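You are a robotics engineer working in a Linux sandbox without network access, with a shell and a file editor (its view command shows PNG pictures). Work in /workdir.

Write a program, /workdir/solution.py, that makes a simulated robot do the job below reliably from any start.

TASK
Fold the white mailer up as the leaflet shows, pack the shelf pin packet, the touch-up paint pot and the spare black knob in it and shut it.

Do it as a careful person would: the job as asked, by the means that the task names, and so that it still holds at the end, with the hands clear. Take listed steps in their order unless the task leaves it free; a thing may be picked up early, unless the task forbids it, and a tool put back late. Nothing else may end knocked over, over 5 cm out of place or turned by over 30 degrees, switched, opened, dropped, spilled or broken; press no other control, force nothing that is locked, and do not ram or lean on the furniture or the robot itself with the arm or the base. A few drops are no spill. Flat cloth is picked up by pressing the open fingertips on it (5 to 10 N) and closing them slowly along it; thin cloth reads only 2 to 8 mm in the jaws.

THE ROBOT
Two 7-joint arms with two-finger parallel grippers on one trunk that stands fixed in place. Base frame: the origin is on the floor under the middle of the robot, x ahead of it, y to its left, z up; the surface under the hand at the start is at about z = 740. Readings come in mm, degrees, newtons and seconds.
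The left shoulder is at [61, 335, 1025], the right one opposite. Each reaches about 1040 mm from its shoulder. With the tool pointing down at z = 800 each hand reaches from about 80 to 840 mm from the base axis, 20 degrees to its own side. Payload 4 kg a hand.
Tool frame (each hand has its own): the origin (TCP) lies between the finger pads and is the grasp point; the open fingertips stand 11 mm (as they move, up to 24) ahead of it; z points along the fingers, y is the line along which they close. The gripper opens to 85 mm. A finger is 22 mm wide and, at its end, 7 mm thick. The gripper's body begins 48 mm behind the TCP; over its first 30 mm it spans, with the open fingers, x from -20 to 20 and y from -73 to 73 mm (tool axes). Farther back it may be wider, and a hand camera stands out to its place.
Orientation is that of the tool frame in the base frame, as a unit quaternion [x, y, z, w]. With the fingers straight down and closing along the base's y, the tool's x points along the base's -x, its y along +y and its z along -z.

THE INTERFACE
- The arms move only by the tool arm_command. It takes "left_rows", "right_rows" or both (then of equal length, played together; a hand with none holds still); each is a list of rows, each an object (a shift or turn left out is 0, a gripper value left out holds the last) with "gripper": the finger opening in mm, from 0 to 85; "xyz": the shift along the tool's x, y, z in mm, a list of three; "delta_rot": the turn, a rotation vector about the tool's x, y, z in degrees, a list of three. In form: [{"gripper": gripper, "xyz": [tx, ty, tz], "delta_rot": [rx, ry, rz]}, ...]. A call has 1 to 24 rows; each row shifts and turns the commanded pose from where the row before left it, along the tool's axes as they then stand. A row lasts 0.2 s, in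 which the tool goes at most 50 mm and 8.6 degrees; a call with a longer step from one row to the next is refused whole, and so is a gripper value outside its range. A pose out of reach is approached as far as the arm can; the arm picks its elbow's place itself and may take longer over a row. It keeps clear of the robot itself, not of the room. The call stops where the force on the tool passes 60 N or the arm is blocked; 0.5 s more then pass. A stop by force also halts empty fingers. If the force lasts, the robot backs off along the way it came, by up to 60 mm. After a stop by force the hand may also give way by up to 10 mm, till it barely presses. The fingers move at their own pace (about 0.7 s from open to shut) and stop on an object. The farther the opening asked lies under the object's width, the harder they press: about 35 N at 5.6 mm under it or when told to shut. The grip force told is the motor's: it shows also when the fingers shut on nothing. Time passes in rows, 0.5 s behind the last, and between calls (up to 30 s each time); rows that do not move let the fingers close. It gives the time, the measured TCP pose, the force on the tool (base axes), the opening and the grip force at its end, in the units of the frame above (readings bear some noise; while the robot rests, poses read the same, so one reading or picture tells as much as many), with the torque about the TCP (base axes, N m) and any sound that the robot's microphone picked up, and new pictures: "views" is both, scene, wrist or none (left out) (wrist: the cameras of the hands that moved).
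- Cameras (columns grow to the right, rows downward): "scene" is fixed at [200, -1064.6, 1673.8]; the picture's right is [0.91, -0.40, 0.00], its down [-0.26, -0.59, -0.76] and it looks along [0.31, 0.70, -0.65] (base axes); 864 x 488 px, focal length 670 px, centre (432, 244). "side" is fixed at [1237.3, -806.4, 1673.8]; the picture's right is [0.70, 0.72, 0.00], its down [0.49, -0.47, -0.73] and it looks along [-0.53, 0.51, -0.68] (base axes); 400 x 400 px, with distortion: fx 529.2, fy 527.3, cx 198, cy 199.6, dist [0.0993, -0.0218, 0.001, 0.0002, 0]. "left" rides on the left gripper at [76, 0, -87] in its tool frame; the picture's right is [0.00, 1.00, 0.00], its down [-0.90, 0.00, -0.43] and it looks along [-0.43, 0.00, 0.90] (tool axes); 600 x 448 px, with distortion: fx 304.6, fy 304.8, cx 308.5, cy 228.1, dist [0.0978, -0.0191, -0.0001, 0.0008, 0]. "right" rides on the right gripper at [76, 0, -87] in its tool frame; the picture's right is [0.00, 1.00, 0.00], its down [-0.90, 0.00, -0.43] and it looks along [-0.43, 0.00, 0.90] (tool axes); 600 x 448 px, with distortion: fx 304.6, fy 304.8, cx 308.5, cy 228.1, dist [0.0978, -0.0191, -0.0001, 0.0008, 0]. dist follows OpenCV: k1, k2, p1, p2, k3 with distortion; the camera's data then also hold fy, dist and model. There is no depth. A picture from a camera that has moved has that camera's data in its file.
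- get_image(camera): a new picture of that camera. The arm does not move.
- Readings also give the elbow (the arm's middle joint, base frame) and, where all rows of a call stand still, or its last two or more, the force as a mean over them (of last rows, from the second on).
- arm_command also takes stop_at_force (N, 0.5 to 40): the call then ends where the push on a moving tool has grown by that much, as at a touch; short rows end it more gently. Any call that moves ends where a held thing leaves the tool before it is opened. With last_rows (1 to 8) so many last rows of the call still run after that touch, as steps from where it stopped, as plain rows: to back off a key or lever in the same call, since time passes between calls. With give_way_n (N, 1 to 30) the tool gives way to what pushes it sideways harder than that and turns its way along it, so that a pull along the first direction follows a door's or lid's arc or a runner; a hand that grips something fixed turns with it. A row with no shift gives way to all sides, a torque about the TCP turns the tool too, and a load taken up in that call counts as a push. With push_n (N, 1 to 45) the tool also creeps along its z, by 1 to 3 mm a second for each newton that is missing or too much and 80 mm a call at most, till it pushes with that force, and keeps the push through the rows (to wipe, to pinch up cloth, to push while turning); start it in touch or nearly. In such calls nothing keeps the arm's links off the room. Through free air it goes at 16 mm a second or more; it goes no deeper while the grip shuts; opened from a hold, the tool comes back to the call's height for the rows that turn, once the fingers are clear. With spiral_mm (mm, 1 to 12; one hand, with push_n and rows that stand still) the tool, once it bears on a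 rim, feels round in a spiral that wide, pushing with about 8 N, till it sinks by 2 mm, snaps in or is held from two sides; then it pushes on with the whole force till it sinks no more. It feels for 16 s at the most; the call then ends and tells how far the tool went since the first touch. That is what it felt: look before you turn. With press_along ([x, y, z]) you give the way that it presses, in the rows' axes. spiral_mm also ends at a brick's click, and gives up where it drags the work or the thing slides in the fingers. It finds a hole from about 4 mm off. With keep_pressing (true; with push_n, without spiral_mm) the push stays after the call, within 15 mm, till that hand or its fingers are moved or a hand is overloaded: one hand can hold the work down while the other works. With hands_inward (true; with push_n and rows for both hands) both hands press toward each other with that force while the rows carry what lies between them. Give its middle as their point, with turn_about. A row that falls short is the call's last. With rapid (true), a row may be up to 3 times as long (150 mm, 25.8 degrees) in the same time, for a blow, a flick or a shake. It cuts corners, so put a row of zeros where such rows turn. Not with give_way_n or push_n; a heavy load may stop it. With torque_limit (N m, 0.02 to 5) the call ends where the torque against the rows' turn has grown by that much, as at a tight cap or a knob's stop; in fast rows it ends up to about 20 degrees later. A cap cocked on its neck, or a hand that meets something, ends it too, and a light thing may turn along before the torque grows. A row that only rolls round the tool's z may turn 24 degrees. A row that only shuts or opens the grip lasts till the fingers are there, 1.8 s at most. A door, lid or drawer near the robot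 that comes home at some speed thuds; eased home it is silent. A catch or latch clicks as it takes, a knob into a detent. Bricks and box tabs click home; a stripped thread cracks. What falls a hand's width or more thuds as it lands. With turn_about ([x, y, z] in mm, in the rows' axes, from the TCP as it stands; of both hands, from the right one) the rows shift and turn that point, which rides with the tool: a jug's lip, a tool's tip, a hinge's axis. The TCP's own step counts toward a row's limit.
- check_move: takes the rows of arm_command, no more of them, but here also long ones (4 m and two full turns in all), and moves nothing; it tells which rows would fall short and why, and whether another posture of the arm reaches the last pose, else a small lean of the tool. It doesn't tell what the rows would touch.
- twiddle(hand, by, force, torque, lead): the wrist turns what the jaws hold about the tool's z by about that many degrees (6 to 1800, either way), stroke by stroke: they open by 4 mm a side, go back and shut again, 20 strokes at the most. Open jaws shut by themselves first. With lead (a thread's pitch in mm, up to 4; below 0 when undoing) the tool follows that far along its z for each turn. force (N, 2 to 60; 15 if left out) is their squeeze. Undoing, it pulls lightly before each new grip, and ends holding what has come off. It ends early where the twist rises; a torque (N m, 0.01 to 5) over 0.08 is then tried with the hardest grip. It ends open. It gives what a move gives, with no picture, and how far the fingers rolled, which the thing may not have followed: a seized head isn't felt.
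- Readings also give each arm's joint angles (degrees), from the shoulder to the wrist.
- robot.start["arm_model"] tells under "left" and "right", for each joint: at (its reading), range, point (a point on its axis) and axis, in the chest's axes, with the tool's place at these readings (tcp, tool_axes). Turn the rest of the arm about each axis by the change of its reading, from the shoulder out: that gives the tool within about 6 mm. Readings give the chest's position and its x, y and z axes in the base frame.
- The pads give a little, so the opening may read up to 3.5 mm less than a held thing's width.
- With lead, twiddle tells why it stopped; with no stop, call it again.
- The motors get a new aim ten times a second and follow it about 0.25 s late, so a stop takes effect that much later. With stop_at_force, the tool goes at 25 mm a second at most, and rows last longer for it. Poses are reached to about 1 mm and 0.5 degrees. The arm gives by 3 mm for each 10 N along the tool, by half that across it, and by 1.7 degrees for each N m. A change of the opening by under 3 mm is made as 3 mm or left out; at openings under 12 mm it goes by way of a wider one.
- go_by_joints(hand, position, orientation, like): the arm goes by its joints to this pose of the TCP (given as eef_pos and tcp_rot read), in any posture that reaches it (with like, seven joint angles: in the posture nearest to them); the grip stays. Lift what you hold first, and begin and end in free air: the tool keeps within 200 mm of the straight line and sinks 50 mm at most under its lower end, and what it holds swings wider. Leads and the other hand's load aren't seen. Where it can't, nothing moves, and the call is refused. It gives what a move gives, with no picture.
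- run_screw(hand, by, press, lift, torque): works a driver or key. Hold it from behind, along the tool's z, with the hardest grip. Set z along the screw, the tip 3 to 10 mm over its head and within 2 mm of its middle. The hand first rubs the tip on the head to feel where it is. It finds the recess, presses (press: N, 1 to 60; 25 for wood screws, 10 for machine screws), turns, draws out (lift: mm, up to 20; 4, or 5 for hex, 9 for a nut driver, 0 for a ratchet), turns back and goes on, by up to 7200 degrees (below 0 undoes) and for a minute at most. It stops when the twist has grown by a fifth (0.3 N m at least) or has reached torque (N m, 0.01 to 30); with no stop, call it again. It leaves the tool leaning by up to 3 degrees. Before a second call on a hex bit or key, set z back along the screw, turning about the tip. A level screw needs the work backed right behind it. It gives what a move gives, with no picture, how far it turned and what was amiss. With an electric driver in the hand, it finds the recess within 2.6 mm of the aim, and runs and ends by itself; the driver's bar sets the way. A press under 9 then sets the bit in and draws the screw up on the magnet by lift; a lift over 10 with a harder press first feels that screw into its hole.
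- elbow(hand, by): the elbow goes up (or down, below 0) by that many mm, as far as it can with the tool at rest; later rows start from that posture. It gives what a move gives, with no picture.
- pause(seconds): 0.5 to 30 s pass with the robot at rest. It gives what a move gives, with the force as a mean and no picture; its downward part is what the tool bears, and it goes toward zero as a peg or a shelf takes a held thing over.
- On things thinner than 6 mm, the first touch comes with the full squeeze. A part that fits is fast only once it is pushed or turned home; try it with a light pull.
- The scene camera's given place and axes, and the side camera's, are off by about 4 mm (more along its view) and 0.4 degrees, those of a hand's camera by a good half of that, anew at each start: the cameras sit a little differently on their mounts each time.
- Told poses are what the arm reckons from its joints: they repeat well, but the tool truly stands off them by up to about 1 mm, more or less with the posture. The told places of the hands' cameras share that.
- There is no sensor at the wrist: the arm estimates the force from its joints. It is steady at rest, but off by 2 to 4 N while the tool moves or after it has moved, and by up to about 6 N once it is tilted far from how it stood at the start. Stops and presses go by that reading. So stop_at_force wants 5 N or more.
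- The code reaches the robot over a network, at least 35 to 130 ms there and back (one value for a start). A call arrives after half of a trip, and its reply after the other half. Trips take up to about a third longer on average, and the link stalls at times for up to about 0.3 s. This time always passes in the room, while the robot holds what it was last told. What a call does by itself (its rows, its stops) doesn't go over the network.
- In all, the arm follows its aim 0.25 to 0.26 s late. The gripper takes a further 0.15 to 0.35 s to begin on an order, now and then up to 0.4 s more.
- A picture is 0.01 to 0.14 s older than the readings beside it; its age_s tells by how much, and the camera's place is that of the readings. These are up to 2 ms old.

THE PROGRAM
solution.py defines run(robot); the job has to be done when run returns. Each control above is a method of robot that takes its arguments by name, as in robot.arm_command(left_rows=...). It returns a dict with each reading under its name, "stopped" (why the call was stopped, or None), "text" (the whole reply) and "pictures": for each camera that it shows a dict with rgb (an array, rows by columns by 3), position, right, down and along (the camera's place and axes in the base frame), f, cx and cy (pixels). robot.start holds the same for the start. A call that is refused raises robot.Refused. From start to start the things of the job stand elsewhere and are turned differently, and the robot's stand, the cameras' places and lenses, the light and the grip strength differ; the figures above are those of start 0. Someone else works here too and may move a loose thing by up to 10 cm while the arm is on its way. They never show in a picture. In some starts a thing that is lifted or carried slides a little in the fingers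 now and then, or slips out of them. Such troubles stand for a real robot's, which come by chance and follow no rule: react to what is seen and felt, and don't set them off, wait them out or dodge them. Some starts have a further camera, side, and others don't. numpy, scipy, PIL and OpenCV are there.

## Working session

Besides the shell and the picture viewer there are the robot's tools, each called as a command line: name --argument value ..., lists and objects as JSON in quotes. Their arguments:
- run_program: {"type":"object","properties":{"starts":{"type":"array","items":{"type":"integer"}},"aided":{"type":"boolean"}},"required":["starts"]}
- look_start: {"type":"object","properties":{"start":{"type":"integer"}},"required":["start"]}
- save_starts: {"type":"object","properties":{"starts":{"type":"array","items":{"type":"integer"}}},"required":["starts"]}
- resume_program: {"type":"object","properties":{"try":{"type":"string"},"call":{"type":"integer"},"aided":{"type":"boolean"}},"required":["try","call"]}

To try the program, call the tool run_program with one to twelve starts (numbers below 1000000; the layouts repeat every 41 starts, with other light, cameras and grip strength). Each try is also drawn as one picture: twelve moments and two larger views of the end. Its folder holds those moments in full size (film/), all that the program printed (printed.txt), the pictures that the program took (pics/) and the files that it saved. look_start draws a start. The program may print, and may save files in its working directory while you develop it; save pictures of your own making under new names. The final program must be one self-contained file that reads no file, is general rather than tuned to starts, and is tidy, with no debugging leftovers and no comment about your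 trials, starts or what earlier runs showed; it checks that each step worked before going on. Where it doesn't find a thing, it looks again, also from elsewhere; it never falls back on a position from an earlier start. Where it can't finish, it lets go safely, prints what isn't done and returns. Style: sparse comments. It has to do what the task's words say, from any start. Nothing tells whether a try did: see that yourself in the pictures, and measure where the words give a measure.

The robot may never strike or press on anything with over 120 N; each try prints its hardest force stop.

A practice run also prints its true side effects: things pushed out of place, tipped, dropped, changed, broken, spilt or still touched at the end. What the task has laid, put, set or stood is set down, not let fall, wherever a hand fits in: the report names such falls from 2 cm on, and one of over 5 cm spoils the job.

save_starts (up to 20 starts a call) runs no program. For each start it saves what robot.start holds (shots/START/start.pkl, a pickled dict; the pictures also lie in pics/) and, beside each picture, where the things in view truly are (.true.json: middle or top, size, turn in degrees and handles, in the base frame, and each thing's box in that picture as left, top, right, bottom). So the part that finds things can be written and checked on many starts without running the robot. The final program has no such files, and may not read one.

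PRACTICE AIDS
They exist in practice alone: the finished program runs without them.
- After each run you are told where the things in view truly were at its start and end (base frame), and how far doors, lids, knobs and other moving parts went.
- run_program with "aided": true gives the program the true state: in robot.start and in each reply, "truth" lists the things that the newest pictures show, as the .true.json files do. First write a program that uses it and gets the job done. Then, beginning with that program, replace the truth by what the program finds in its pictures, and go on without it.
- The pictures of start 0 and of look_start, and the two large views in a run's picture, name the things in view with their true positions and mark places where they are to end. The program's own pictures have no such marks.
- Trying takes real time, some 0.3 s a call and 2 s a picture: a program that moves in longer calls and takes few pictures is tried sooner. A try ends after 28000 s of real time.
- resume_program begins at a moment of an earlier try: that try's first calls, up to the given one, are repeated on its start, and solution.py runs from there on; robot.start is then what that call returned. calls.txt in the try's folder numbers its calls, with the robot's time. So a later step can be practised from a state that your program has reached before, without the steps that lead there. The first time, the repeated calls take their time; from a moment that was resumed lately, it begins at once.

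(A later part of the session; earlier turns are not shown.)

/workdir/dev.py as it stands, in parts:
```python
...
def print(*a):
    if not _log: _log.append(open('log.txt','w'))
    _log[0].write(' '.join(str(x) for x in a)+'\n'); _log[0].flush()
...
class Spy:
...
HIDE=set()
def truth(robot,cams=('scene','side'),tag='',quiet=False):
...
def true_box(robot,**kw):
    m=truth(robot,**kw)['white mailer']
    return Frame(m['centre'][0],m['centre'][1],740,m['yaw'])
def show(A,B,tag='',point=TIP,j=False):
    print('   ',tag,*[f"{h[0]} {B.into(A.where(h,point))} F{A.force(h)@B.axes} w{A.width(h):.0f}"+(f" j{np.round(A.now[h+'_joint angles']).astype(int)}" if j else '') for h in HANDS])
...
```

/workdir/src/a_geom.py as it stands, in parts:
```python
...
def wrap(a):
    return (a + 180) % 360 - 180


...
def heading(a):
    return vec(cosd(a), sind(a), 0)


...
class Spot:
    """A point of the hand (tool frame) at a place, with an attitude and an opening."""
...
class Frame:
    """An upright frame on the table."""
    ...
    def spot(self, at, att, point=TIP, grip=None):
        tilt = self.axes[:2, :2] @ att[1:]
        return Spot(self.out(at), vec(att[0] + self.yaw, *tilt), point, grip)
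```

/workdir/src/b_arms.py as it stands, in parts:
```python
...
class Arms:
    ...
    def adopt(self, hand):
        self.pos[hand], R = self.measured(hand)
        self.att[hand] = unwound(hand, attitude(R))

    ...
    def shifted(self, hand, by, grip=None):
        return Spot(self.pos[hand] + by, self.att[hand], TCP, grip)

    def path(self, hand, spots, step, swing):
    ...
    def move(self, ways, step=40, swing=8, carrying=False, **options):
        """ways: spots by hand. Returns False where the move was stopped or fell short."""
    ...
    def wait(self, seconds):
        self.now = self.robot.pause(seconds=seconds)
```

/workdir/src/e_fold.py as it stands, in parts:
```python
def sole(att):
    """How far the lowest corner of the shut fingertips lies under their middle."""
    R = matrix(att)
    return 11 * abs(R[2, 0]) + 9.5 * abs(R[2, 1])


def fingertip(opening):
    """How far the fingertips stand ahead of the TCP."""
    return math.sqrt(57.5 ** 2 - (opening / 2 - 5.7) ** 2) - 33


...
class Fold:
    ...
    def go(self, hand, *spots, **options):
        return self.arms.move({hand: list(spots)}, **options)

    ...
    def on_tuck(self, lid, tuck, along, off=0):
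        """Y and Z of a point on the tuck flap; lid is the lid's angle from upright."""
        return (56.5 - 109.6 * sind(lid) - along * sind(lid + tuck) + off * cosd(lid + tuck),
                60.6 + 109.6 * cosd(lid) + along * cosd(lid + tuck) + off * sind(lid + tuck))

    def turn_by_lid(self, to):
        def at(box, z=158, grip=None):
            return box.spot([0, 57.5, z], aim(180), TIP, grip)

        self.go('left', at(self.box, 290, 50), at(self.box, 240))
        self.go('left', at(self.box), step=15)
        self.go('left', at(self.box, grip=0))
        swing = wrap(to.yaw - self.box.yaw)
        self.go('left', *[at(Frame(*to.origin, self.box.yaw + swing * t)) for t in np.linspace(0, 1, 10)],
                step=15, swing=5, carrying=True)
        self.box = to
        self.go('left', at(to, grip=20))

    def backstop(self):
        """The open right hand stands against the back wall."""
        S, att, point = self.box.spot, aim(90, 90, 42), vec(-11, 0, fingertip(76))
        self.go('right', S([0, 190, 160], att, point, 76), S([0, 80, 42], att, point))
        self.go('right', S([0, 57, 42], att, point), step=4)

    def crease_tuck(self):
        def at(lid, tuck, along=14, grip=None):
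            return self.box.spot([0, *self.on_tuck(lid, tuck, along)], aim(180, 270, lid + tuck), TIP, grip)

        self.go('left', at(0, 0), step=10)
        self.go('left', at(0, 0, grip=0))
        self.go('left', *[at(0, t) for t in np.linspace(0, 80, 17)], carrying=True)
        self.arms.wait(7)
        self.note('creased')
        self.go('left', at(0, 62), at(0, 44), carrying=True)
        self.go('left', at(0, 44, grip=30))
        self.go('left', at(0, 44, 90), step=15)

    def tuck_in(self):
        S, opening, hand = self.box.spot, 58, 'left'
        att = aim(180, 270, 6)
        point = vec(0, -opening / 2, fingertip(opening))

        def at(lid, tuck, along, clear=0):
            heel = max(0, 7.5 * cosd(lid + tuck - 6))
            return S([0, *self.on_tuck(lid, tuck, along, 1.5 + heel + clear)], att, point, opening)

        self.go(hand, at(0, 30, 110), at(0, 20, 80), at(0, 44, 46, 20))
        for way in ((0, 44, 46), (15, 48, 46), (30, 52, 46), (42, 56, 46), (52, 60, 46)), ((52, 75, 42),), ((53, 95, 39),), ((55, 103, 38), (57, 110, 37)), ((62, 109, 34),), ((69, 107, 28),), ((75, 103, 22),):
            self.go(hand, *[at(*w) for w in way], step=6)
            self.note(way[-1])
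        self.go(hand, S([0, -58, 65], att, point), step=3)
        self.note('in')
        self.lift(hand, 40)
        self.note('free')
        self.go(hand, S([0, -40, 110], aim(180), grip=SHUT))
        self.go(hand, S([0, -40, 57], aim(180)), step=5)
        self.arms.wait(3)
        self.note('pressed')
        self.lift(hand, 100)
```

View /workdir/tmp/m.png

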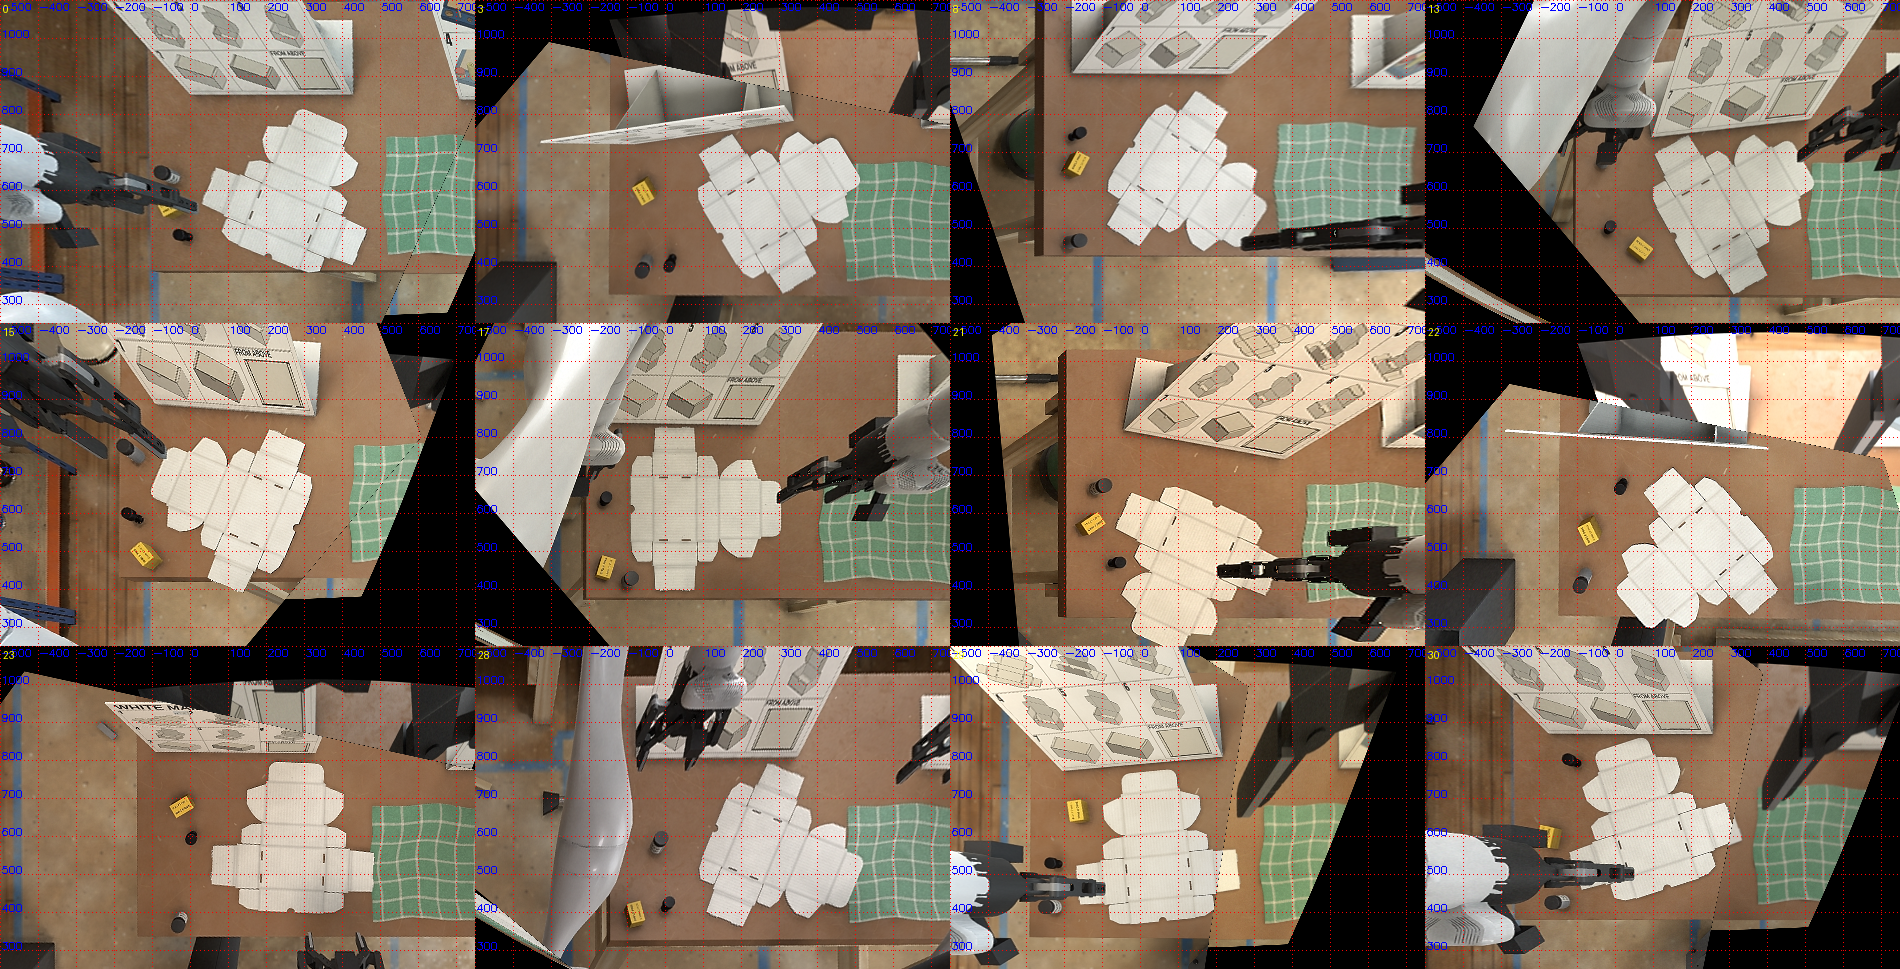

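```bash
cd /workdir; python - <<'E'
s=open('src/e_fold.py').read()
a=s.index("    def turn_by_lid"); b=s.index("    def crease_tuck")
s=s[:a]+'''    def turn_by_lid(self, to):
        def at(box, z=158, grip=None):
            return box.spot([0, 57.5, z], aim(180), TIP, grip)

        self.go('right', at(self.box, 270, 50), at(self.box, 240))
        self.go('right', at(self.box), step=15)
        self.go('right', at(self.box, grip=0))
        swing = wrap(to.yaw - self.box.yaw)
        self.go('right', *[at(Frame(*to.origin, self.box.yaw + swing * t)) for t in np.linspace(0, 1, 10)],
                step=15, swing=5, carrying=True)
        self.box = to
        self.go('right', at(to, grip=24))
        self.go('right', at(to, 250), step=20)

    def backstop(self, push):
        """The open right hand stands against the back wall, which squares the box up."""
        S, att, point = self.box.spot, aim(90, 90, 42), vec(-11, 0, fingertip(76))
        self.go('right', S([0, 190, 240], att, point, 76), S([0, 85, 42], att, point))
        self.go('right', S([0, 58 - push, 42], att, point), step=8)
        self.box = Frame(*self.box.out([0, -push, 0]), self.box.yaw)

'''+s[b:]
s=s.replace("""        self.go('left', at(0, 0), step=10)
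""","""        self.go('left', at(0, 0, 90, 50))
        self.go('left', at(0, 0), step=10)
""")
s=s.replace("at(0, 30, 110), at(0, 20, 80), at(0, 44, 46, 20)","at(0, 44, 100), at(0, 20, 75), at(0, 44, 46, 20)")
open('src/e_fold.py','w').write(s)
E
cat > solution.py <<'E'
import sys; sys.path.insert(0,'/workdir')
from dev import *
from dev import print
HIDE.update(['ear','wall'])
def run(robot):
    robot=Spy(robot); J=Fold(robot); A=J.arms; B=J.box=true_box(robot)
    A.move({'left':[Spot([470,200,1000],aim(0,90,10))]})
    J.turn_by_lid(Frame(480,-200,740,180)); truth(robot)
    J.backstop(120); truth(robot)
    J.crease_tuck(); truth(robot)
    J.tuck_in(); J.go('right',A.shifted('right',vec(0,-60,60))); truth(robot); A.wait(20); truth(robot)
E
```

```text
(no output)
```

resume_program --try "runs/032_start2" --call 196 --aided true

```text
start 2: the program ran to its end; ended at 503 s after 74 calls; force stops 0; side effects: none; picture: runs/035_start2/film.png
truly, at the start (base frame, mm): white mailer middle [562.0, -134.0, 741.0], turned -174.0 degrees; shelf pin packet middle [538.0, 90.0, 750.0], turned -59.0 degrees; white mailer inside top [562.0, -138.0, 743.0], turned -174.0 degrees; touch-up paint pot middle [400.0, 88.0, 755.0], turned 150.0 degrees; spare black knob middle [443.0, 25.0, 752.0], turned -95.0 degrees; white mailer right back ear middle [462.0, -230.0, 741.0], turned to 0.0 degrees (shut 90.0, open 0.0); white mailer back wall middle [571.0, -220.0, 741.0], turned to -0.0 degrees (shut 90.0, open 0.0); white mailer right lid wing middle [483.0, -315.0, 741.0], turned to 0.0 degrees (shut 90.0, open 0.0); white mailer right outer wall middle [445.0, -147.0, 741.0], turned to -0.0 degrees (shut 90.0, open 0.0); white mailer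 right wall top middle [412.0, -150.0, 741.0], turned to 0.0 degrees (shut 90.0, open 0.0); white mailer lid middle [581.0, -303.0, 741.0], turned to -0.0 degrees (shut 90.0, open 0.0); white mailer right inner wall middle [380.0, -154.0, 741.0], turned to 0.0 degrees (shut 90.0, open 0.0); white mailer right front ear middle [444.0, -62.0, 741.0], turned to -0.0 degrees (shut 90.0, open 0.0); white mailer tuck flap middle [589.0, -384.0, 741.0], turned to -0.0 degrees (shut 90.0, open 0.0); white mailer left back ear middle [680.0, -206.0, 741.0], turned to 0.0 degrees (shut 90.0, open 0.0); white mailer front wall middle [553.0, -49.0, 741.0], turned to 0.0 degrees (shut 90.0, open 0.0)
truly, at the end (base frame, mm): white mailer middle [477.0, -78.0, 741.0], turned 180.0 degrees; shelf pin packet middle [538.0, 90.0, 750.0], turned -59.0 degrees; white mailer inside top [477.0, -82.0, 743.0], turned 180.0 degrees; touch-up paint pot middle [400.0, 88.0, 755.0], turned 150.0 degrees; spare black knob middle [443.0, 25.0, 752.0], turned -95.0 degrees; white mailer tuck flap middle [477.0, -19.0, 863.0], turned to 42.0 degrees (shut 90.0, open 0.0); white mailer back wall middle [477.0, -134.0, 771.0], turned to 91.2 degrees (shut 90.0, open 0.0); white mailer lid middle [477.0, -89.0, 833.0], turned to 52.5 degrees (shut 90.0, open 0.0); white mailer left lid wing middle [552.0, -76.0, 816.0], turned to 95.8 degrees (shut 90.0, open 0.0); white mailer right lid wing middle [402.0, -75.0, 816.0], turned to 95.1 degrees (shut 90.0, open 0.0); white mailer left back ear middle [562.0, -109.0, 769.0], turned to 89.5 degrees (shut 90.0, open 0.0); white mailer right back ear middle [392.0, -109.0, 769.0], turned to 89.5 degrees (shut 90.0, open 0.0); white mailer left wall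 top middle [562.0, -78.0, 801.0], turned to 85.4 degrees (shut 90.0, open 0.0); white mailer right wall top middle [392.0, -78.0, 801.0], turned to 81.0 degrees (shut 90.0, open 0.0); white mailer front wall middle [477.0, -22.0, 771.0], turned to 90.9 degrees (shut 90.0, open 0.0); white mailer left inner wall middle [558.0, -78.0, 772.0], turned to 93.9 degrees (shut 90.0, open 0.0)
truly, parts that move: white mailer right back ear turns from 90 (shut) to 0 (open) degrees: 0 at the start, 0 to 89.5 on the way, 89.5 at the end; white mailer back wall turns from 90 (shut) to 0 (open) degrees: -0 at the start, -0 to 91.3 on the way, 91.2 at the end; white mailer right lid wing turns from 90 (shut) to 0 (open) degrees: 0 at the start, 0 to 95.5 on the way, 95.1 at the end; white mailer right outer wall turns from 90 (shut) to 0 (open) degrees: -0 at the start, -0 to 89.6 on the way, 89.6 at the end; white mailer right wall top turns from 90 (shut) to 0 (open) degrees: 0 at the start, 0 to 81 on the way, 81 at the end; white mailer lid turns from 90 (shut) to 0 (open) degrees: -0 at the start, -0 to 87 on the way, 52.5 at the end; white mailer right inner wall turns from 90 (shut) to 0 (open) degrees: 0 at the start, 0 to 98.3 on the way, 98.2 at the end; white mailer right front ear turns from 90 (shut) to 0 (open) degrees: -0 at the start, -0 to -0 on the way, -0 at the end
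```

```bash
cd /workdir; ./L | sed 's/ j\[[^]]*\]//g; s/.lidwing=9[56]//g'
```

```text
#2  box [467.0, -297.0, 741.0] 90.0   
#13  box [481.0, -202.0, 741.0] 180.0   
   lag #15 right [ 1.  -0.5 -2.3] [-28  55 -36 111 -30  27 -58]
#17  box [480.0, -81.0, 741.0] 180.0   
    creased l [  0.4  42.2 172.8] F[-1.5  0.5 -1. ] w3 r [-0.9 61.4 25.6] F[ 0.4  2.6 -1.9] w76
#24  box [479.0, -82.0, 742.0] 180.0    tuck=78
#29  box [478.0, -81.0, 741.0] 180.0    tuck=44
   lag #32 left [0.1 1.3 2.3] [ 11  50 -52  81  39  63 -68]
    (52, 60, 46) l [ -0.1 -45.1 113.1] F[-0.1 -0.6  2.9] w58 r [-1.  61.1 25.6] F[-1.2  0.7 -1.5] w76
#34  box [478.0, -75.0, 741.0] 180.0   lid=47  tuck=66
   lag #35 left [0.2 1.7 2.1] [ 13  52 -52  80  39  62 -68]
    (52, 75, 42) l [ -0.2 -36.8 104.7] F[-1.4 -2.1  3. ] w58 r [-1.  61.7 25.6] F[-1.1  2.3 -1.4] w76
#37  box [478.0, -83.0, 741.0] 180.0   lid=51  tuck=67
    (53, 95, 39) l [ -0.2 -26.7  95.1] F[-0.7 -3.6  4.7] w59 r [-1.3 62.  25.6] F[-0.7  3.9 -1.5] w76
#40  box [478.0, -84.0, 741.0] 180.0   lid=53  tuck=83
    (57, 110, 37) l [ -0.7 -18.5  85.8] F[-0.1 -3.9  4.9] w58 r [-1.4 62.3 25.6] F[-0.6  4.5 -0.9] w76
#43  box [478.0, -84.0, 741.0] 180.0   lid=56  tuck=98
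    (62, 109, 34) l [ -0.7 -19.2  81.8] F[ 0.9 -3.5  6.9] w59 r [-1.4 62.3 25.6] F[-0.8  4.6 -1. ] w76
#46  box [478.0, -84.0, 741.0] 180.0   lid=59  tuck=98
    (69, 107, 28) l [ -0.9 -21.6  74.9] F[-0.3 -4.4  6.5] w59 r [-1.4 62.3 25.6] F[-0.7  4.6 -0.9] w76
#49  box [478.0, -84.0, 741.0] 180.0   lid=66  tuck=94
    (75, 103, 22) l [ -0.7 -24.5  69. ] F[ 1.1 -3.6  4.9] w59 r [-1.4 62.2 25.6] F[-0.7  4.5 -0.8] w76
#52  box [478.0, -84.0, 741.0] 180.0   lid=73  tuck=84
    in l [ -0.3 -28.4  65.7] F[-0.6 -0.3  3.3] w59 r [-1.1 61.2 25.9] F[-1.3  2.5 -0.1] w76
#55  box [478.0, -83.0, 741.0] 180.0   lid=77  tuck=73
   note #56 ['stopped in row 3 (left hand): the held thing left the tool; the commanded pose is now the measured one']
    free l [  0.1 -29.1 119. ] F[0.2 0.1 0.4] w58 r [ 0.  59.7 27.8] F[-1.2  1.2 -0.4] w76
#60  box [477.0, -81.0, 741.0] -180.0   lid=50  tuck=56
    pressed l [ -0.8 -39.6  64.6] F[ 1.3 -3.6 12.7] w1 r [ 0.1 60.2 27.6] F[-1.5  1.9 -1.2] w76
#65  box [478.0, -82.0, 741.0] 180.0   lid=87  tuck=35
   note #66 ['stopped in row 3 (left hand): the held thing left the tool; the commanded pose is now the measured one']
#71  box [477.0, -78.0, 741.0] 180.0   lid=52  tuck=42
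#74  box [477.0, -78.0, 741.0] 180.0   lid=52  tuck=42
```

```bash
cd /workdir; python - <<'E'
s=open('src/e_fold.py').read()
s=s.replace("""            return S([0, *self.on_tuck(lid, tuck, along, 1.5 + heel + clear)], att, point, opening)
""","""            y, z = self.on_tuck(lid, tuck, along, 1.5 + heel + clear)
            return S([0, y + np.interp(tuck, [50, 110], [0, 8]), z], att, point, opening)
""")
s=s.replace("""((52, 75, 42),), ((53, 95, 39),), ((55, 103, 38), (57, 110, 37)), ((62, 109, 34),), ((69, 107, 28),), ((75, 103, 22),):""",
"""((52, 75, 42), (53, 95, 39),), ((55, 103, 38), (57, 110, 37)), ((62, 109, 34),), ((69, 107, 28),), ((75, 103, 22),):""")
s=s.replace("S([0, -58, 65], att, point), step=3","S([0, -50, 63], att, point), S([0, -57, 63], att, point), step=3")
open('src/e_fold.py','w').write(s)
E
cat > solution.py <<'E'
import sys; sys.path.insert(0,'/workdir')
from dev import *
from dev import print
HIDE.update(['ear','wall'])
def run(robot):
    robot=Spy(robot); J=Fold(robot); A=J.arms; B=J.box=Frame(480,-80,740,180)
    J.tuck_in(); J.go('right',A.shifted('right',vec(0,-60,60))); truth(robot); A.wait(20); truth(robot)
E
```

```text
(no output)
```

resume_program --try "runs/035_start2" --call 225 --aided true

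```text
start 2: the program ran to its end; ended at 503 s after 41 calls; force stops 0; side effects: none; picture: runs/036_start2/film.png
truly, at the start (base frame, mm): white mailer middle [562.0, -134.0, 741.0], turned -174.0 degrees; shelf pin packet middle [538.0, 90.0, 750.0], turned -59.0 degrees; white mailer inside top [562.0, -138.0, 743.0], turned -174.0 degrees; touch-up paint pot middle [400.0, 88.0, 755.0], turned 150.0 degrees; spare black knob middle [443.0, 25.0, 752.0], turned -95.0 degrees; white mailer right back ear middle [462.0, -230.0, 741.0], turned to 0.0 degrees (shut 90.0, open 0.0); white mailer back wall middle [571.0, -220.0, 741.0], turned to -0.0 degrees (shut 90.0, open 0.0); white mailer right lid wing middle [483.0, -315.0, 741.0], turned to 0.0 degrees (shut 90.0, open 0.0); white mailer right outer wall middle [445.0, -147.0, 741.0], turned to -0.0 degrees (shut 90.0, open 0.0); white mailer right wall top middle [412.0, -150.0, 741.0], turned to 0.0 degrees (shut 90.0, open 0.0); white mailer lid middle [581.0, -303.0, 741.0], turned to -0.0 degrees (shut 90.0, open 0.0); white mailer right inner wall middle [380.0, -154.0, 741.0], turned to 0.0 degrees (shut 90.0, open 0.0); white mailer right front ear middle [444.0, -62.0, 741.0], turned to -0.0 degrees (shut 90.0, open 0.0); white mailer tuck flap middle [589.0, -384.0, 741.0], turned to -0.0 degrees (shut 90.0, open 0.0); white mailer left back ear middle [680.0, -206.0, 741.0], turned to 0.0 degrees (shut 90.0, open 0.0); white mailer front wall middle [553.0, -49.0, 741.0], turned to 0.0 degrees (shut 90.0, open 0.0)
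truly, at the end (base frame, mm): white mailer middle [477.0, -77.0, 741.0], turned 180.0 degrees; shelf pin packet middle [538.0, 90.0, 750.0], turned -59.0 degrees; touch-up paint pot middle [400.0, 88.0, 755.0], turned 150.0 degrees; spare black knob middle [443.0, 25.0, 752.0], turned -95.0 degrees; white mailer back wall middle [477.0, -133.0, 771.0], turned to 91.0 degrees (shut 90.0, open 0.0); white mailer lid middle [477.0, -78.0, 798.0], turned to 91.4 degrees (shut 90.0, open 0.0); white mailer left back ear middle [562.0, -108.0, 769.0], turned to 89.5 degrees (shut 90.0, open 0.0); white mailer right back ear middle [392.0, -108.0, 769.0], turned to 89.5 degrees (shut 90.0, open 0.0); white mailer left wall top middle [562.0, -77.0, 801.0], turned to 85.5 degrees (shut 90.0, open 0.0); white mailer right wall top middle [392.0, -77.0, 801.0], turned to 81.0 degrees (shut 90.0, open 0.0); white mailer front wall middle [477.0, -20.0, 771.0], turned to 89.4 degrees (shut 90.0, open 0.0); white mailer tuck flap middle [477.0, -23.0, 770.0], turned to 88.1 degrees (shut 90.0, open 0.0); white mailer left lid wing middle [552.0, -78.0, 777.0], turned to 95.8 degrees (shut 90.0, open 0.0); white mailer right lid wing middle [402.0, -78.0, 777.0], turned to 95.1 degrees (shut 90.0, open 0.0); white mailer left inner wall middle [558.0, -77.0, 772.0], turned to 93.8 degrees (shut 90.0, open 0.0); white mailer right inner wall middle [396.0, -77.0, 773.0], turned to 98.2 degrees (shut 90.0, open 0.0)
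truly, parts that move: white mailer right back ear turns from 90 (shut) to 0 (open) degrees: 0 at the start, 0 to 89.5 on the way, 89.5 at the end; white mailer back wall turns from 90 (shut) to 0 (open) degrees: -0 at the start, -0 to 91.3 on the way, 91 at the end; white mailer right lid wing turns from 90 (shut) to 0 (open) degrees: 0 at the start, 0 to 95.5 on the way, 95.1 at the end; white mailer right outer wall turns from 90 (shut) to 0 (open) degrees: -0 at the start, -0 to 89.6 on the way, 89.6 at the end; white mailer right wall top turns from 90 (shut) to 0 (open) degrees: 0 at the start, 0 to 81 on the way, 81 at the end; white mailer lid turns from 90 (shut) to 0 (open) degrees: -0 at the start, -0 to 91.4 on the way, 91.4 at the end; white mailer right inner wall turns from 90 (shut) to 0 (open) degrees: 0 at the start, 0 to 98.3 on the way, 98.2 at the end; white mailer right front ear turns from 90 (shut) to 0 (open) degrees: -0 at the start, -0 to -0 on the way, -0 at the end
```

```bash
cd /workdir; ./L | sed 's/ j\[[^]]*\]//g; s/.lidwing=9[56]//g'
```

```text
    (52, 60, 46) l [  0.3 -41.9 111.8] F[-0.4 -0.1  3. ] w58 r [-1.  61.  25.7] F[ 0.2  0.7 -1.9] w76
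#5  box [478.0, -71.0, 741.0] 180.0   lid=45  tuck=74
    (53, 95, 39) l [ -0.1 -18.   93.7] F[ 0.2 -2.7  2.4] w58 r [-1.4 62.2 25.9] F[-0.8  3.6 -1.1] w76
#8  box [478.0, -84.0, 741.0] 180.0   lid=50  tuck=97
    (57, 110, 37) l [ 0.4 -8.7 84.3] F[-1.1 -3.8  3.2] w58 r [-1.2 61.9 26. ] F[-0.5  3.2 -0.9] w76
#11  box [478.0, -84.0, 741.0] 180.0   lid=52  tuck=114
    (62, 109, 34) l [ 0.4 -8.7 79.8] F[-0.2 -2.5  4.7] w59 r [-1.2 61.9 26. ] F[-0.7  3.1 -1.1] w76
#14  box [478.0, -84.0, 741.0] 180.0   lid=54  tuck=116
    (69, 107, 28) l [  0.5 -11.1  75.8] F[ 1.5 -2.7  8.9] w59 r [-1.2 61.9 26. ] F[-0.8  3.1 -1.1] w76
#17  box [478.0, -84.0, 741.0] 180.0   lid=60  tuck=114
    (75, 103, 22) l [  0.4 -13.   70.9] F[ 0.7 -2.5  8.1] w59 r [-1.1 61.9 25.9] F[-0.8  3.  -1.4] w76
#20  box [478.0, -84.0, 741.0] 180.0   lid=66  tuck=113
    in l [  0.7 -23.5  65.5] F[0.5 1.7 5.5] w59 r [-0.9 61.  25.5] F[-1.   0.1 -1.6] w76
#23  box [478.0, -78.0, 741.0] 180.0   lid=74  tuck=105
   note #24 ['stopped in row 3 (left hand): the held thing left the tool; the commanded pose is now the measured one']
    free l [ -0.4 -28.2 117. ] F[ 0.7 -0.8 -0.5] w58 r [-1.  61.1 25.5] F[-1.  -0.  -1.3] w76
#28  box [477.0, -77.0, 741.0] 180.0   lid=72  tuck=102
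    pressed l [ -0.2 -39.5  58.6] F[0.3 0.2 2. ] w5 r [-1.  61.1 25.5] F[-1.   0.1 -1.3] w76
#33  box [477.0, -77.0, 741.0] 180.0   lid=91  tuck=88
#38  box [477.0, -77.0, 741.0] 180.0   lid=91  tuck=88
#41  box [477.0, -77.0, 741.0] 180.0   lid=91  tuck=88
```

```bash
cd /workdir; cat > solution.py <<'E'
import sys; sys.path.insert(0,'/workdir')
from dev import *
from dev import print
def run(robot):
    robot=Spy(robot); J=Fold(robot); A=J.arms
    for h in ('right','left'):
        A.now=robot.go_by_joints(hand=h,position=[440,230*SIDE[h],1080],orientation=[0,1,0,0],like=[-19,16,-45,86,11,82,154]); A.adopt(h)
        print(h,np.round(A.now[h+'_joint angles']),A.att[h])
    A.move({h:[Spot([480,230*SIDE[h]-100,1050],aim(90*SIDE[h]),grip=SHUT)] for h in HANDS})
    for swing,to,deep in ((-68,(570,-250),6),(80,(570,-250),4),(-80,(570,-250),9),(0,(600,-220),6)):
        B=J.box=true_box(robot); c0=B.out([0,50,3]); c1=vec(*to,743)
        att={h:aim(90*SIDE[h],90*SIDE[h],20) for h in HANDS}
        def at(h,t,z): return Spot(c0+t*(c1-c0)+95*heading(90*SIDE[h]+swing*(t-.5))+UP*(z+sole(att[h])),att[h],grip=SHUT)
        A.move({h:[at(h,0,80),at(h,0,15)] for h in HANDS})
        A.move({h:[at(h,0,15-(15+deep)*t) for t in np.linspace(0,1,5)] for h in HANDS}); show(A,B,'down',j=1)
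        A.move({h:[at(h,t,-deep) for t in np.linspace(0,1,22)] for h in HANDS}); show(A,B,'end',j=1)
        A.move({h:[at(h,1,5),at(h,1,15),at(h,1,80)] for h in HANDS})
        N=true_box(robot,quiet=True); print('   got',wrap(N.yaw-B.yaw),'of',swing,'centre err',N.out([0,50,3])-c1)
E
```

```text
(no output)
```

run_program --starts '[0]' --aided true

```text
start 0: the program ran to its end; ended at 71 s after 42 calls; force stops 0; side effects: none; picture: runs/037_start0/film.png
truly, at the start (base frame, mm): white mailer middle [521.0, -255.0, 741.0], turned -112.0 degrees; shelf pin packet middle [543.0, 25.0, 750.0], turned 117.0 degrees; white mailer inside top [525.0, -257.0, 743.0], turned -112.0 degrees; touch-up paint pot middle [624.0, 34.0, 755.0], turned -65.0 degrees; spare black knob middle [468.0, -2.0, 752.0], turned -15.0 degrees; white mailer right front ear middle [401.0, -325.0, 741.0], turned to -0.0 degrees (shut 90.0, open 0.0); white mailer right outer wall middle [476.0, -364.0, 741.0], turned to -0.0 degrees (shut 90.0, open 0.0); white mailer right wall top middle [464.0, -395.0, 741.0], turned to 0.0 degrees (shut 90.0, open 0.0); white mailer right inner wall middle [451.0, -425.0, 741.0], turned to 0.0 degrees (shut 90.0, open 0.0); white mailer front wall middle [442.0, -223.0, 741.0], turned to 0.0 degrees (shut 90.0, open 0.0); white mailer right back ear middle [557.0, -389.0, 741.0], turned to 0.0 degrees (shut 90.0, open 0.0); white mailer left front ear middle [484.0, -121.0, 741.0], turned to -0.0 degrees (shut 90.0, open 0.0); white mailer back wall middle [601.0, -288.0, 741.0], turned to -0.0 degrees (shut 90.0, open 0.0); white mailer left inner wall middle [590.0, -86.0, 741.0], turned to 0.0 degrees (shut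 90.0, open 0.0); white mailer left wall top middle [578.0, -116.0, 741.0], turned to 0.0 degrees (shut 90.0, open 0.0); white mailer right lid wing middle [642.0, -412.0, 741.0], turned to 0.0 degrees (shut 90.0, open 0.0)
truly, at the end (base frame, mm): white mailer middle [575.0, -179.0, 742.0], turned -158.0 degrees; shelf pin packet middle [543.0, 25.0, 750.0], turned 117.0 degrees; white mailer inside top [577.0, -183.0, 743.0], turned -158.0 degrees; touch-up paint pot middle [624.0, 34.0, 755.0], turned -65.0 degrees; spare black knob middle [468.0, -2.0, 752.0], turned -15.0 degrees; white mailer lid middle [640.0, -337.0, 742.0], turned to 0.0 degrees (shut 90.0, open 0.0); white mailer front wall middle [543.0, -100.0, 742.0], turned to 0.2 degrees (shut 90.0, open 0.0); white mailer back wall middle [608.0, -259.0, 742.0], turned to -0.0 degrees (shut 90.0, open 0.0); white mailer right lid wing middle [550.0, -375.0, 742.0], turned to 0.4 degrees (shut 90.0, open 0.0); white mailer left front ear middle [644.0, -59.0, 742.0], turned to 0.1 degrees (shut 90.0, open 0.0); white mailer left outer wall middle [684.0, -134.0, 742.0], turned to 0.0 degrees (shut 90.0, open 0.0); white mailer right back ear middle [506.0, -300.0, 742.0], turned to 0.4 degrees (shut 90.0, open 0.0); white mailer tuck flap middle [671.0, -411.0, 742.0], turned to 0.4 degrees (shut 90.0, open 0.0); white mailer left wall top middle [715.0, -122.0, 742.0], turned to 0.1 degrees (shut 90.0, open 0.0); white mailer left lid wing middle [732.0, -300.0, 742.0], turned to 0.3 degrees (shut 90.0, open 0.0); white mailer left inner wall middle [745.0, -109.0, 742.0], turned to 0.1 degrees (shut 90.0, open 0.0)
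truly, parts that move: white mailer right front ear turns from 90 (shut) to 0 (open) degrees: -0 at the start, -0 to -0 on the way, -0 at the end; white mailer right outer wall turns from 90 (shut) to 0 (open) degrees: -0 at the start, -0 to 0.1 on the way, 0 at the end; white mailer right wall top turns from 90 (shut) to 0 (open) degrees: 0 at the start, 0 to 0 on the way, 0 at the end; white mailer right inner wall turns from 90 (shut) to 0 (open) degrees: 0 at the start, 0 to 0 on the way, 0 at the end; white mailer front wall turns from 90 (shut) to 0 (open) degrees: 0 at the start, 0 to 0.2 on the way, 0.2 at the end; white mailer right back ear turns from 90 (shut) to 0 (open) degrees: 0 at the start, 0 to 0.4 on the way, 0.4 at the end; white mailer left front ear turns from 90 (shut) to 0 (open) degrees: -0 at the start, -0 to 0.1 on the way, 0.1 at the end; white mailer back wall turns from 90 (shut) to 0 (open) degrees: -0 at the start, -0 to -0 on the way, -0 at the end
```

```bash
cd /workdir; ./L
```

```text
right [-19.  16. -44.  86.  11.  82. 154.] [179.9  -0.1  -0.1]
left [-19.  16. -44.  87.  11.  82. 154.] [180.   -0.2  -0.3]
#6  box [521.0, -255.0, 741.0] -112.0  
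   lag #7 left [-1.5  1.1 -2.3] [  40   58   -4   67  -16   43 -121]
    down l [-52.9 -29.    6.3] F[ 0.3 -1.   6.2] w6 j[  40   59   -4   67  -17   42 -120] r [ 52.1 130.3   6.3] F[-0.2 -1.2 11. ] w0 j[-15  55  -3  77 -21  55 -62]
    end l [-115.9   62.     5.8] F[-0.8 -5.3  9.5] w0 j[  34   69   -3   43  -16   58 -116] r [71.  30.6  6. ] F[ 2.6  5.5 12. ] w0 j[-18  45  -5 101 -24  40 -57]
   note #10 ['stopped in row 3 (right hand): the held thing left the tool; the commanded pose is now the measured one']
   got -40.0 of -68 centre err [-10.5  -1.1   0. ]
#15  box [536.0, -207.0, 742.0] -152.0  
    down l [-87.8  14.8   6.2] F[ 2.5 -1.3  3.6] w4 j[  34   69   -2   42  -17   58 -117] r [87.3 85.7  6.3] F[2.2 1.  8.4] w0 j[-17  44  -5 105 -26  38 -55]
   note #18 ['stopped in row 17 (right hand): the held thing left the tool; the commanded pose is now the measured one']
    end l [  9.9 -38.    6.3] F[-0.6 -0.6  6. ] w0 j[  39   57   -4   72  -19   39 -117] r [-29.1 149.1   6.3] F[2.6 1.1 7.6] w0 j[-11  55  -1  76 -24  55 -65]
   note #20 ['stopped in row 3 (right hand): the held thing left the tool; the commanded pose is now the measured one']
   got 39.0 of 80 centre err [11.   3.5  0. ]
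#25  box [535.0, -227.0, 742.0] -113.0  
    down l [-42.1 -33.6   6. ] F[ 0.  -2.2 10.5] w0 j[  39   58   -3   70  -20   41 -116] r [ 43.  135.8   6. ] F[ 1.6 -2.2 13.8] w0 j[-10  56   0  73 -24  56 -65]
   note #28 ['stopped in row 16 (right hand): the held thing left the tool; the commanded pose is now the measured one']
    end l [-85.   71.5   6.1] F[-0.6 -2.9 10.5] w3 j[  34   71    0   39  -19   60 -116] r [99.8 22.   5.9] F[ 3.3  7.1 16.7] w0 j[-16  44  -3 103 -27  39 -54]
   note #30 ['stopped in row 3 (right hand): the held thing left the tool; the commanded pose is now the measured one']
   got -46.0 of -80 centre err [-1.1  2.3  0. ]
#35  box [551.0, -201.0, 742.0] -159.0  
    down l [-34.7 -37.5   6.2] F[ 0.8 -0.1  5.7] w0 j[  35   60   -2   63  -21   46 -112] r [ 32.9 139.2   6.1] F[ 1.3 -0.8 11.8] w0 j[-14  50   0  90 -26  48 -57]
    end l [-72.1 -51.4   6.5] F[4.3 2.  5. ] w0 j[  32   62   -2   59  -21   50 -110] r [ -4.1 128.7   6.1] F[ 5.7  3.8 13.6] w0 j[-11  52   0  84 -26  51 -62]
   note #39 ['stopped in row 3 (right hand): the held thing left the tool; the commanded pose is now the measured one']
   got 1.0 of 0 centre err [-6.3 -5.4  0. ]
```

```bash
cd /workdir; cat > solution.py <<'E'
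import sys; sys.path.insert(0,'/workdir')
from dev import *
from dev import print
def run(robot):
    robot=Spy(robot); J=Fold(robot); A=J.arms
    for swing,to,N in ((-68,(570,-250),12),(80,(570,-250),8),(-80,(570,-250),18),(0,(600,-220),12)):
        B=J.box=true_box(robot,quiet=True); c0=B.out([0,50,3]); c1=vec(*to,743)
        att={h:aim(90*SIDE[h],90*SIDE[h],20) for h in HANDS}
        def at(h,t,z): return Spot(c0+t*(c1-c0)+95*heading(90*SIDE[h]+swing*(t-.5))+UP*(z+sole(att[h])),att[h],grip=SHUT)
        A.move({h:[at(h,0,80),at(h,0,15)] for h in HANDS})
        A.move({h:[at(h,0,15-19*t) for t in np.linspace(0,1,4)] for h in HANDS}); show(A,B,'down')
        A.move({h:[at(h,0,-4)]*4+[at(h,t,-4) for t in np.linspace(0,1,20)] for h in HANDS},push_n=N); show(A,B,'end')
        A.move({h:[at(h,1,5),at(h,1,15),at(h,1,80)] for h in HANDS})
        for h in HANDS: A.adopt(h)
        N=true_box(robot,quiet=True); print('   got',wrap(N.yaw-B.yaw),'of',swing,'centre err',N.out([0,50,3])-c1)
E
```

```text
(no output)
```

resume_program --try "runs/037_start0" --call 4 --aided true

```text
start 0: the program ran to its end; ended at 70 s after 37 calls; force stops 0; side effects: none; picture: runs/038_start0/film.png
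truly, at the start (base frame, mm): white mailer middle [521.0, -255.0, 741.0], turned -112.0 degrees; shelf pin packet middle [543.0, 25.0, 750.0], turned 117.0 degrees; white mailer inside top [525.0, -257.0, 743.0], turned -112.0 degrees; touch-up paint pot middle [624.0, 34.0, 755.0], turned -65.0 degrees; spare black knob middle [468.0, -2.0, 752.0], turned -15.0 degrees; white mailer right front ear middle [401.0, -325.0, 741.0], turned to -0.0 degrees (shut 90.0, open 0.0); white mailer right outer wall middle [476.0, -364.0, 741.0], turned to -0.0 degrees (shut 90.0, open 0.0); white mailer right wall top middle [464.0, -395.0, 741.0], turned to 0.0 degrees (shut 90.0, open 0.0); white mailer right inner wall middle [451.0, -425.0, 741.0], turned to 0.0 degrees (shut 90.0, open 0.0); white mailer front wall middle [442.0, -223.0, 741.0], turned to 0.0 degrees (shut 90.0, open 0.0); white mailer right back ear middle [557.0, -389.0, 741.0], turned to 0.0 degrees (shut 90.0, open 0.0); white mailer left front ear middle [484.0, -121.0, 741.0], turned to -0.0 degrees (shut 90.0, open 0.0); white mailer back wall middle [601.0, -288.0, 741.0], turned to -0.0 degrees (shut 90.0, open 0.0); white mailer left inner wall middle [590.0, -86.0, 741.0], turned to 0.0 degrees (shut 90.0, open 0.0); white mailer left wall top middle [578.0, -116.0, 741.0], turned to 0.0 degrees (shut 90.0, open 0.0); white mailer right lid wing middle [642.0, -412.0, 741.0], turned to 0.0 degrees (shut 90.0, open 0.0)
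truly, at the end (base frame, mm): white mailer middle [574.0, -180.0, 742.0], turned -162.0 degrees; shelf pin packet middle [543.0, 25.0, 750.0], turned 117.0 degrees; white mailer inside top [575.0, -184.0, 743.0], turned -162.0 degrees; touch-up paint pot middle [624.0, 34.0, 755.0], turned -65.0 degrees; spare black knob middle [468.0, -2.0, 752.0], turned -15.0 degrees; white mailer lid middle [626.0, -342.0, 742.0], turned to 0.0 degrees (shut 90.0, open 0.0); white mailer front wall middle [548.0, -98.0, 742.0], turned to 0.5 degrees (shut 90.0, open 0.0); white mailer back wall middle [600.0, -262.0, 742.0], turned to -0.0 degrees (shut 90.0, open 0.0); white mailer left front ear middle [653.0, -66.0, 742.0], turned to 0.2 degrees (shut 90.0, open 0.0); white mailer right lid wing middle [532.0, -373.0, 742.0], turned to 0.6 degrees (shut 90.0, open 0.0); white mailer left outer wall middle [687.0, -144.0, 742.0], turned to 0.2 degrees (shut 90.0, open 0.0); white mailer tuck flap middle [651.0, -419.0, 742.0], turned to 0.7 degrees (shut 90.0, open 0.0); white mailer right back ear middle [495.0, -294.0, 742.0], turned to 0.5 degrees (shut 90.0, open 0.0); white mailer left wall top middle [718.0, -134.0, 742.0], turned to 0.0 degrees (shut 90.0, open 0.0); white mailer left lid wing middle [720.0, -313.0, 742.0], turned to 0.5 degrees (shut 90.0, open 0.0); white mailer left back ear middle [705.0, -227.0, 742.0], turned to 0.3 degrees (shut 90.0, open 0.0)
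truly, parts that move: white mailer right front ear turns from 90 (shut) to 0 (open) degrees: -0 at the start, -0 to 0.2 on the way, 0.2 at the end; white mailer right outer wall turns from 90 (shut) to 0 (open) degrees: -0 at the start, -0 to -0 on the way, 0 at the end; white mailer right wall top turns from 90 (shut) to 0 (open) degrees: 0 at the start, 0 to 0 on the way, 0 at the end; white mailer right inner wall turns from 90 (shut) to 0 (open) degrees: 0 at the start, 0 to 0 on the way, 0 at the end; white mailer front wall turns from 90 (shut) to 0 (open) degrees: 0 at the start, 0 to 0.5 on the way, 0.5 at the end; white mailer right back ear turns from 90 (shut) to 0 (open) degrees: 0 at the start, 0 to 0.5 on the way, 0.5 at the end; white mailer left front ear turns from 90 (shut) to 0 (open) degrees: -0 at the start, -0 to 0.2 on the way, 0.2 at the end; white mailer back wall turns from 90 (shut) to 0 (open) degrees: -0 at the start, -0 to -0 on the way, -0 at the end
```

```bash
cd /workdir; ./L | grep -v lag
```

```text
    down l [-51.9 -30.7   6.3] F[ 0.6 -2.7  8.8] w0 r [ 53.2 129.1   6.2] F[ 2.  -0.2  5.4] w0
    end l [-112.8   63.3    5.8] F[-0.3 -3.7 11. ] w0 r [70.9 26.5  6.1] F[2.7 3.5 9.6] w0
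   note #6 ['stopped in row 3 (right hand): the held thing left the tool; the commanded pose is now the measured one']
   got -40.0 of -68 centre err [-6.5 -4.1  0. ]
    down l [-87.8  15.8   6.2] F[2.3 0.6 3.7] w0 r [87.6 85.9  6.2] F[0.6 0.5 8.9] w0
   note #14 ['stopped in row 13 (left hand): the held thing left the tool; the commanded pose is now the measured one']
    end l [  8.1 -42.    6.1] F[-0.9  0.6  5.9] w0 r [-27.7 144.2   6.5] F[1.4 1.5 4.8] w0
   note #16 ['stopped in row 3 (right hand): the held thing left the tool; the commanded pose is now the measured one']
   got 43.0 of 80 centre err [-0.7 -5.3  0. ]
    down l [-47.4 -30.2   6.2] F[1.1 0.1 3.7] w0 r [ 49.2 132.2   6.1] F[-0.3 -0.6  7.4] w0
    end l [-88.7  85.5   5.8] F[-0.1 -7.3 15.9] w0 r [84.4 21.1  6.1] F[ 2.8  5.3 15.6] w0
   note #25 ['stopped in row 4 (left hand): the held thing left the tool; the commanded pose is now the measured one']
   got -53.0 of -80 centre err [-10.5   5.4   0. ]
    down l [-29.5 -39.9   6.2] F[2.6 1.1 4.5] w0 r [ 28.5 140.7   6.5] F[ 1.2 -1.2  6.8] w0
    end l [-70.5 -44.3   5.8] F[ 8.3  0.5 13.2] w0 r [-16.  131.8   6.5] F[3.5 2.6 9. ] w0
   note #34 ['stopped in row 3 (left hand): the held thing left the tool; the commanded pose is now the measured one']
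   got 0.0 of 0 centre err [-10.5  -7.6   0. ]
```

```bash
cd /workdir; cat > solution.py <<'E'
import sys; sys.path.insert(0,'/workdir')
from dev import *
from dev import print
def run(robot):
    robot=Spy(robot); J=Fold(robot); A=J.arms
    for swing,to,N,n,r in ((-68,(570,-250),12,20,95),(68,(570,-250),12,10,95),(-68,(570,-250),12,20,120),(68,(570,-250),12,20,70)):
        B=J.box=true_box(robot,quiet=True); c0=B.out([0,50,3]); c1=vec(*to,743)
        def att(h,t): return aim(90*SIDE[h]+swing*(t-.5),90*SIDE[h]+swing*(t-.5),20)
        def at(h,t,z): return Spot(c0+t*(c1-c0)+r*heading(90*SIDE[h]+swing*(t-.5))+UP*(z+sole(att(h,t))),att(h,t),grip=SHUT)
        A.move({h:[at(h,0,80),at(h,0,15)] for h in HANDS})
        A.move({h:[at(h,0,15-19*t) for t in np.linspace(0,1,4)] for h in HANDS})
        A.move({h:[at(h,0,-4)]*4+[at(h,t,-4) for t in np.linspace(0,1,n)] for h in HANDS},push_n=N,swing=8.4); show(A,B,'end')
        A.move({h:[at(h,1,5),at(h,1,15),at(h,1,80)] for h in HANDS})
        for h in HANDS: A.adopt(h)
        N=true_box(robot,quiet=True); print('   got',wrap(N.yaw-B.yaw),'of',swing,'centre err',N.out([0,50,3])-c1)
E
```

```text
(no output)
```

resume_program --try "runs/037_start0" --call 4 --aided true

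```text
start 0: the program ran to its end; ended at 61 s after 36 calls; force stops 1, the hardest at 60 N; side effects: none; picture: runs/039_start0/film.png
truly, at the start (base frame, mm): white mailer middle [521.0, -255.0, 741.0], turned -112.0 degrees; shelf pin packet middle [543.0, 25.0, 750.0], turned 117.0 degrees; white mailer inside top [525.0, -257.0, 743.0], turned -112.0 degrees; touch-up paint pot middle [624.0, 34.0, 755.0], turned -65.0 degrees; spare black knob middle [468.0, -2.0, 752.0], turned -15.0 degrees; white mailer right front ear middle [401.0, -325.0, 741.0], turned to -0.0 degrees (shut 90.0, open 0.0); white mailer right outer wall middle [476.0, -364.0, 741.0], turned to -0.0 degrees (shut 90.0, open 0.0); white mailer right wall top middle [464.0, -395.0, 741.0], turned to 0.0 degrees (shut 90.0, open 0.0); white mailer right inner wall middle [451.0, -425.0, 741.0], turned to 0.0 degrees (shut 90.0, open 0.0); white mailer front wall middle [442.0, -223.0, 741.0], turned to 0.0 degrees (shut 90.0, open 0.0); white mailer right back ear middle [557.0, -389.0, 741.0], turned to 0.0 degrees (shut 90.0, open 0.0); white mailer left front ear middle [484.0, -121.0, 741.0], turned to -0.0 degrees (shut 90.0, open 0.0); white mailer back wall middle [601.0, -288.0, 741.0], turned to -0.0 degrees (shut 90.0, open 0.0); white mailer left inner wall middle [590.0, -86.0, 741.0], turned to 0.0 degrees (shut 90.0, open 0.0); white mailer left wall top middle [578.0, -116.0, 741.0], turned to 0.0 degrees (shut 90.0, open 0.0); white mailer right lid wing middle [642.0, -412.0, 741.0], turned to 0.0 degrees (shut 90.0, open 0.0)
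truly, at the end (base frame, mm): white mailer middle [576.0, -203.0, 742.0], turned 176.0 degrees; shelf pin packet middle [543.0, 25.0, 750.0], turned 117.0 degrees; white mailer inside top [575.0, -207.0, 743.0], turned 176.0 degrees; touch-up paint pot middle [624.0, 34.0, 755.0], turned -65.0 degrees; spare black knob middle [468.0, -2.0, 752.0], turned -15.0 degrees; white mailer back wall middle [569.0, -289.0, 742.0], turned to -0.1 degrees (shut 90.0, open 0.0); white mailer right outer wall middle [458.0, -195.0, 742.0], turned to 0.0 degrees (shut 90.0, open 0.0); white mailer left back ear middle [679.0, -296.0, 742.0], turned to 0.6 degrees (shut 90.0, open 0.0); white mailer lid middle [563.0, -373.0, 742.0], turned to 0.0 degrees (shut 90.0, open 0.0); white mailer left lid wing middle [662.0, -381.0, 742.0], turned to 0.7 degrees (shut 90.0, open 0.0); white mailer front wall middle [582.0, -118.0, 742.0], turned to 0.0 degrees (shut 90.0, open 0.0); white mailer right front ear middle [472.0, -111.0, 742.0], turned to 0.4 degrees (shut 90.0, open 0.0); white mailer right wall top middle [425.0, -192.0, 742.0], turned to -0.0 degrees (shut 90.0, open 0.0); white mailer right back ear middle [460.0, -280.0, 742.0], turned to 1.3 degrees (shut 90.0, open 0.0); white mailer left outer wall middle [693.0, -212.0, 742.0], turned to 0.1 degrees (shut 90.0, open 0.0); white mailer right inner wall middle [393.0, -190.0, 742.0], turned to 0.0 degrees (shut 90.0, open 0.0)
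truly, parts that move: white mailer right front ear turns from 90 (shut) to 0 (open) degrees: -0 at the start, -0 to 0.4 on the way, 0.4 at the end; white mailer right outer wall turns from 90 (shut) to 0 (open) degrees: -0 at the start, -0 to -0 on the way, 0 at the end; white mailer right wall top turns from 90 (shut) to 0 (open) degrees: 0 at the start, 0 to 0 on the way, -0 at the end; white mailer right inner wall turns from 90 (shut) to 0 (open) degrees: 0 at the start, 0 to 0 on the way, 0 at the end; white mailer front wall turns from 90 (shut) to 0 (open) degrees: 0 at the start, 0 to 0.1 on the way, 0 at the end; white mailer right back ear turns from 90 (shut) to 0 (open) degrees: 0 at the start, 0 to 1.3 on the way, 1.3 at the end; white mailer left front ear turns from 90 (shut) to 0 (open) degrees: -0 at the start, -0 to 0.2 on the way, 0.2 at the end; white mailer back wall turns from 90 (shut) to 0 (open) degrees: -0 at the start, -0.1 to -0 on the way, -0.1 at the end
```

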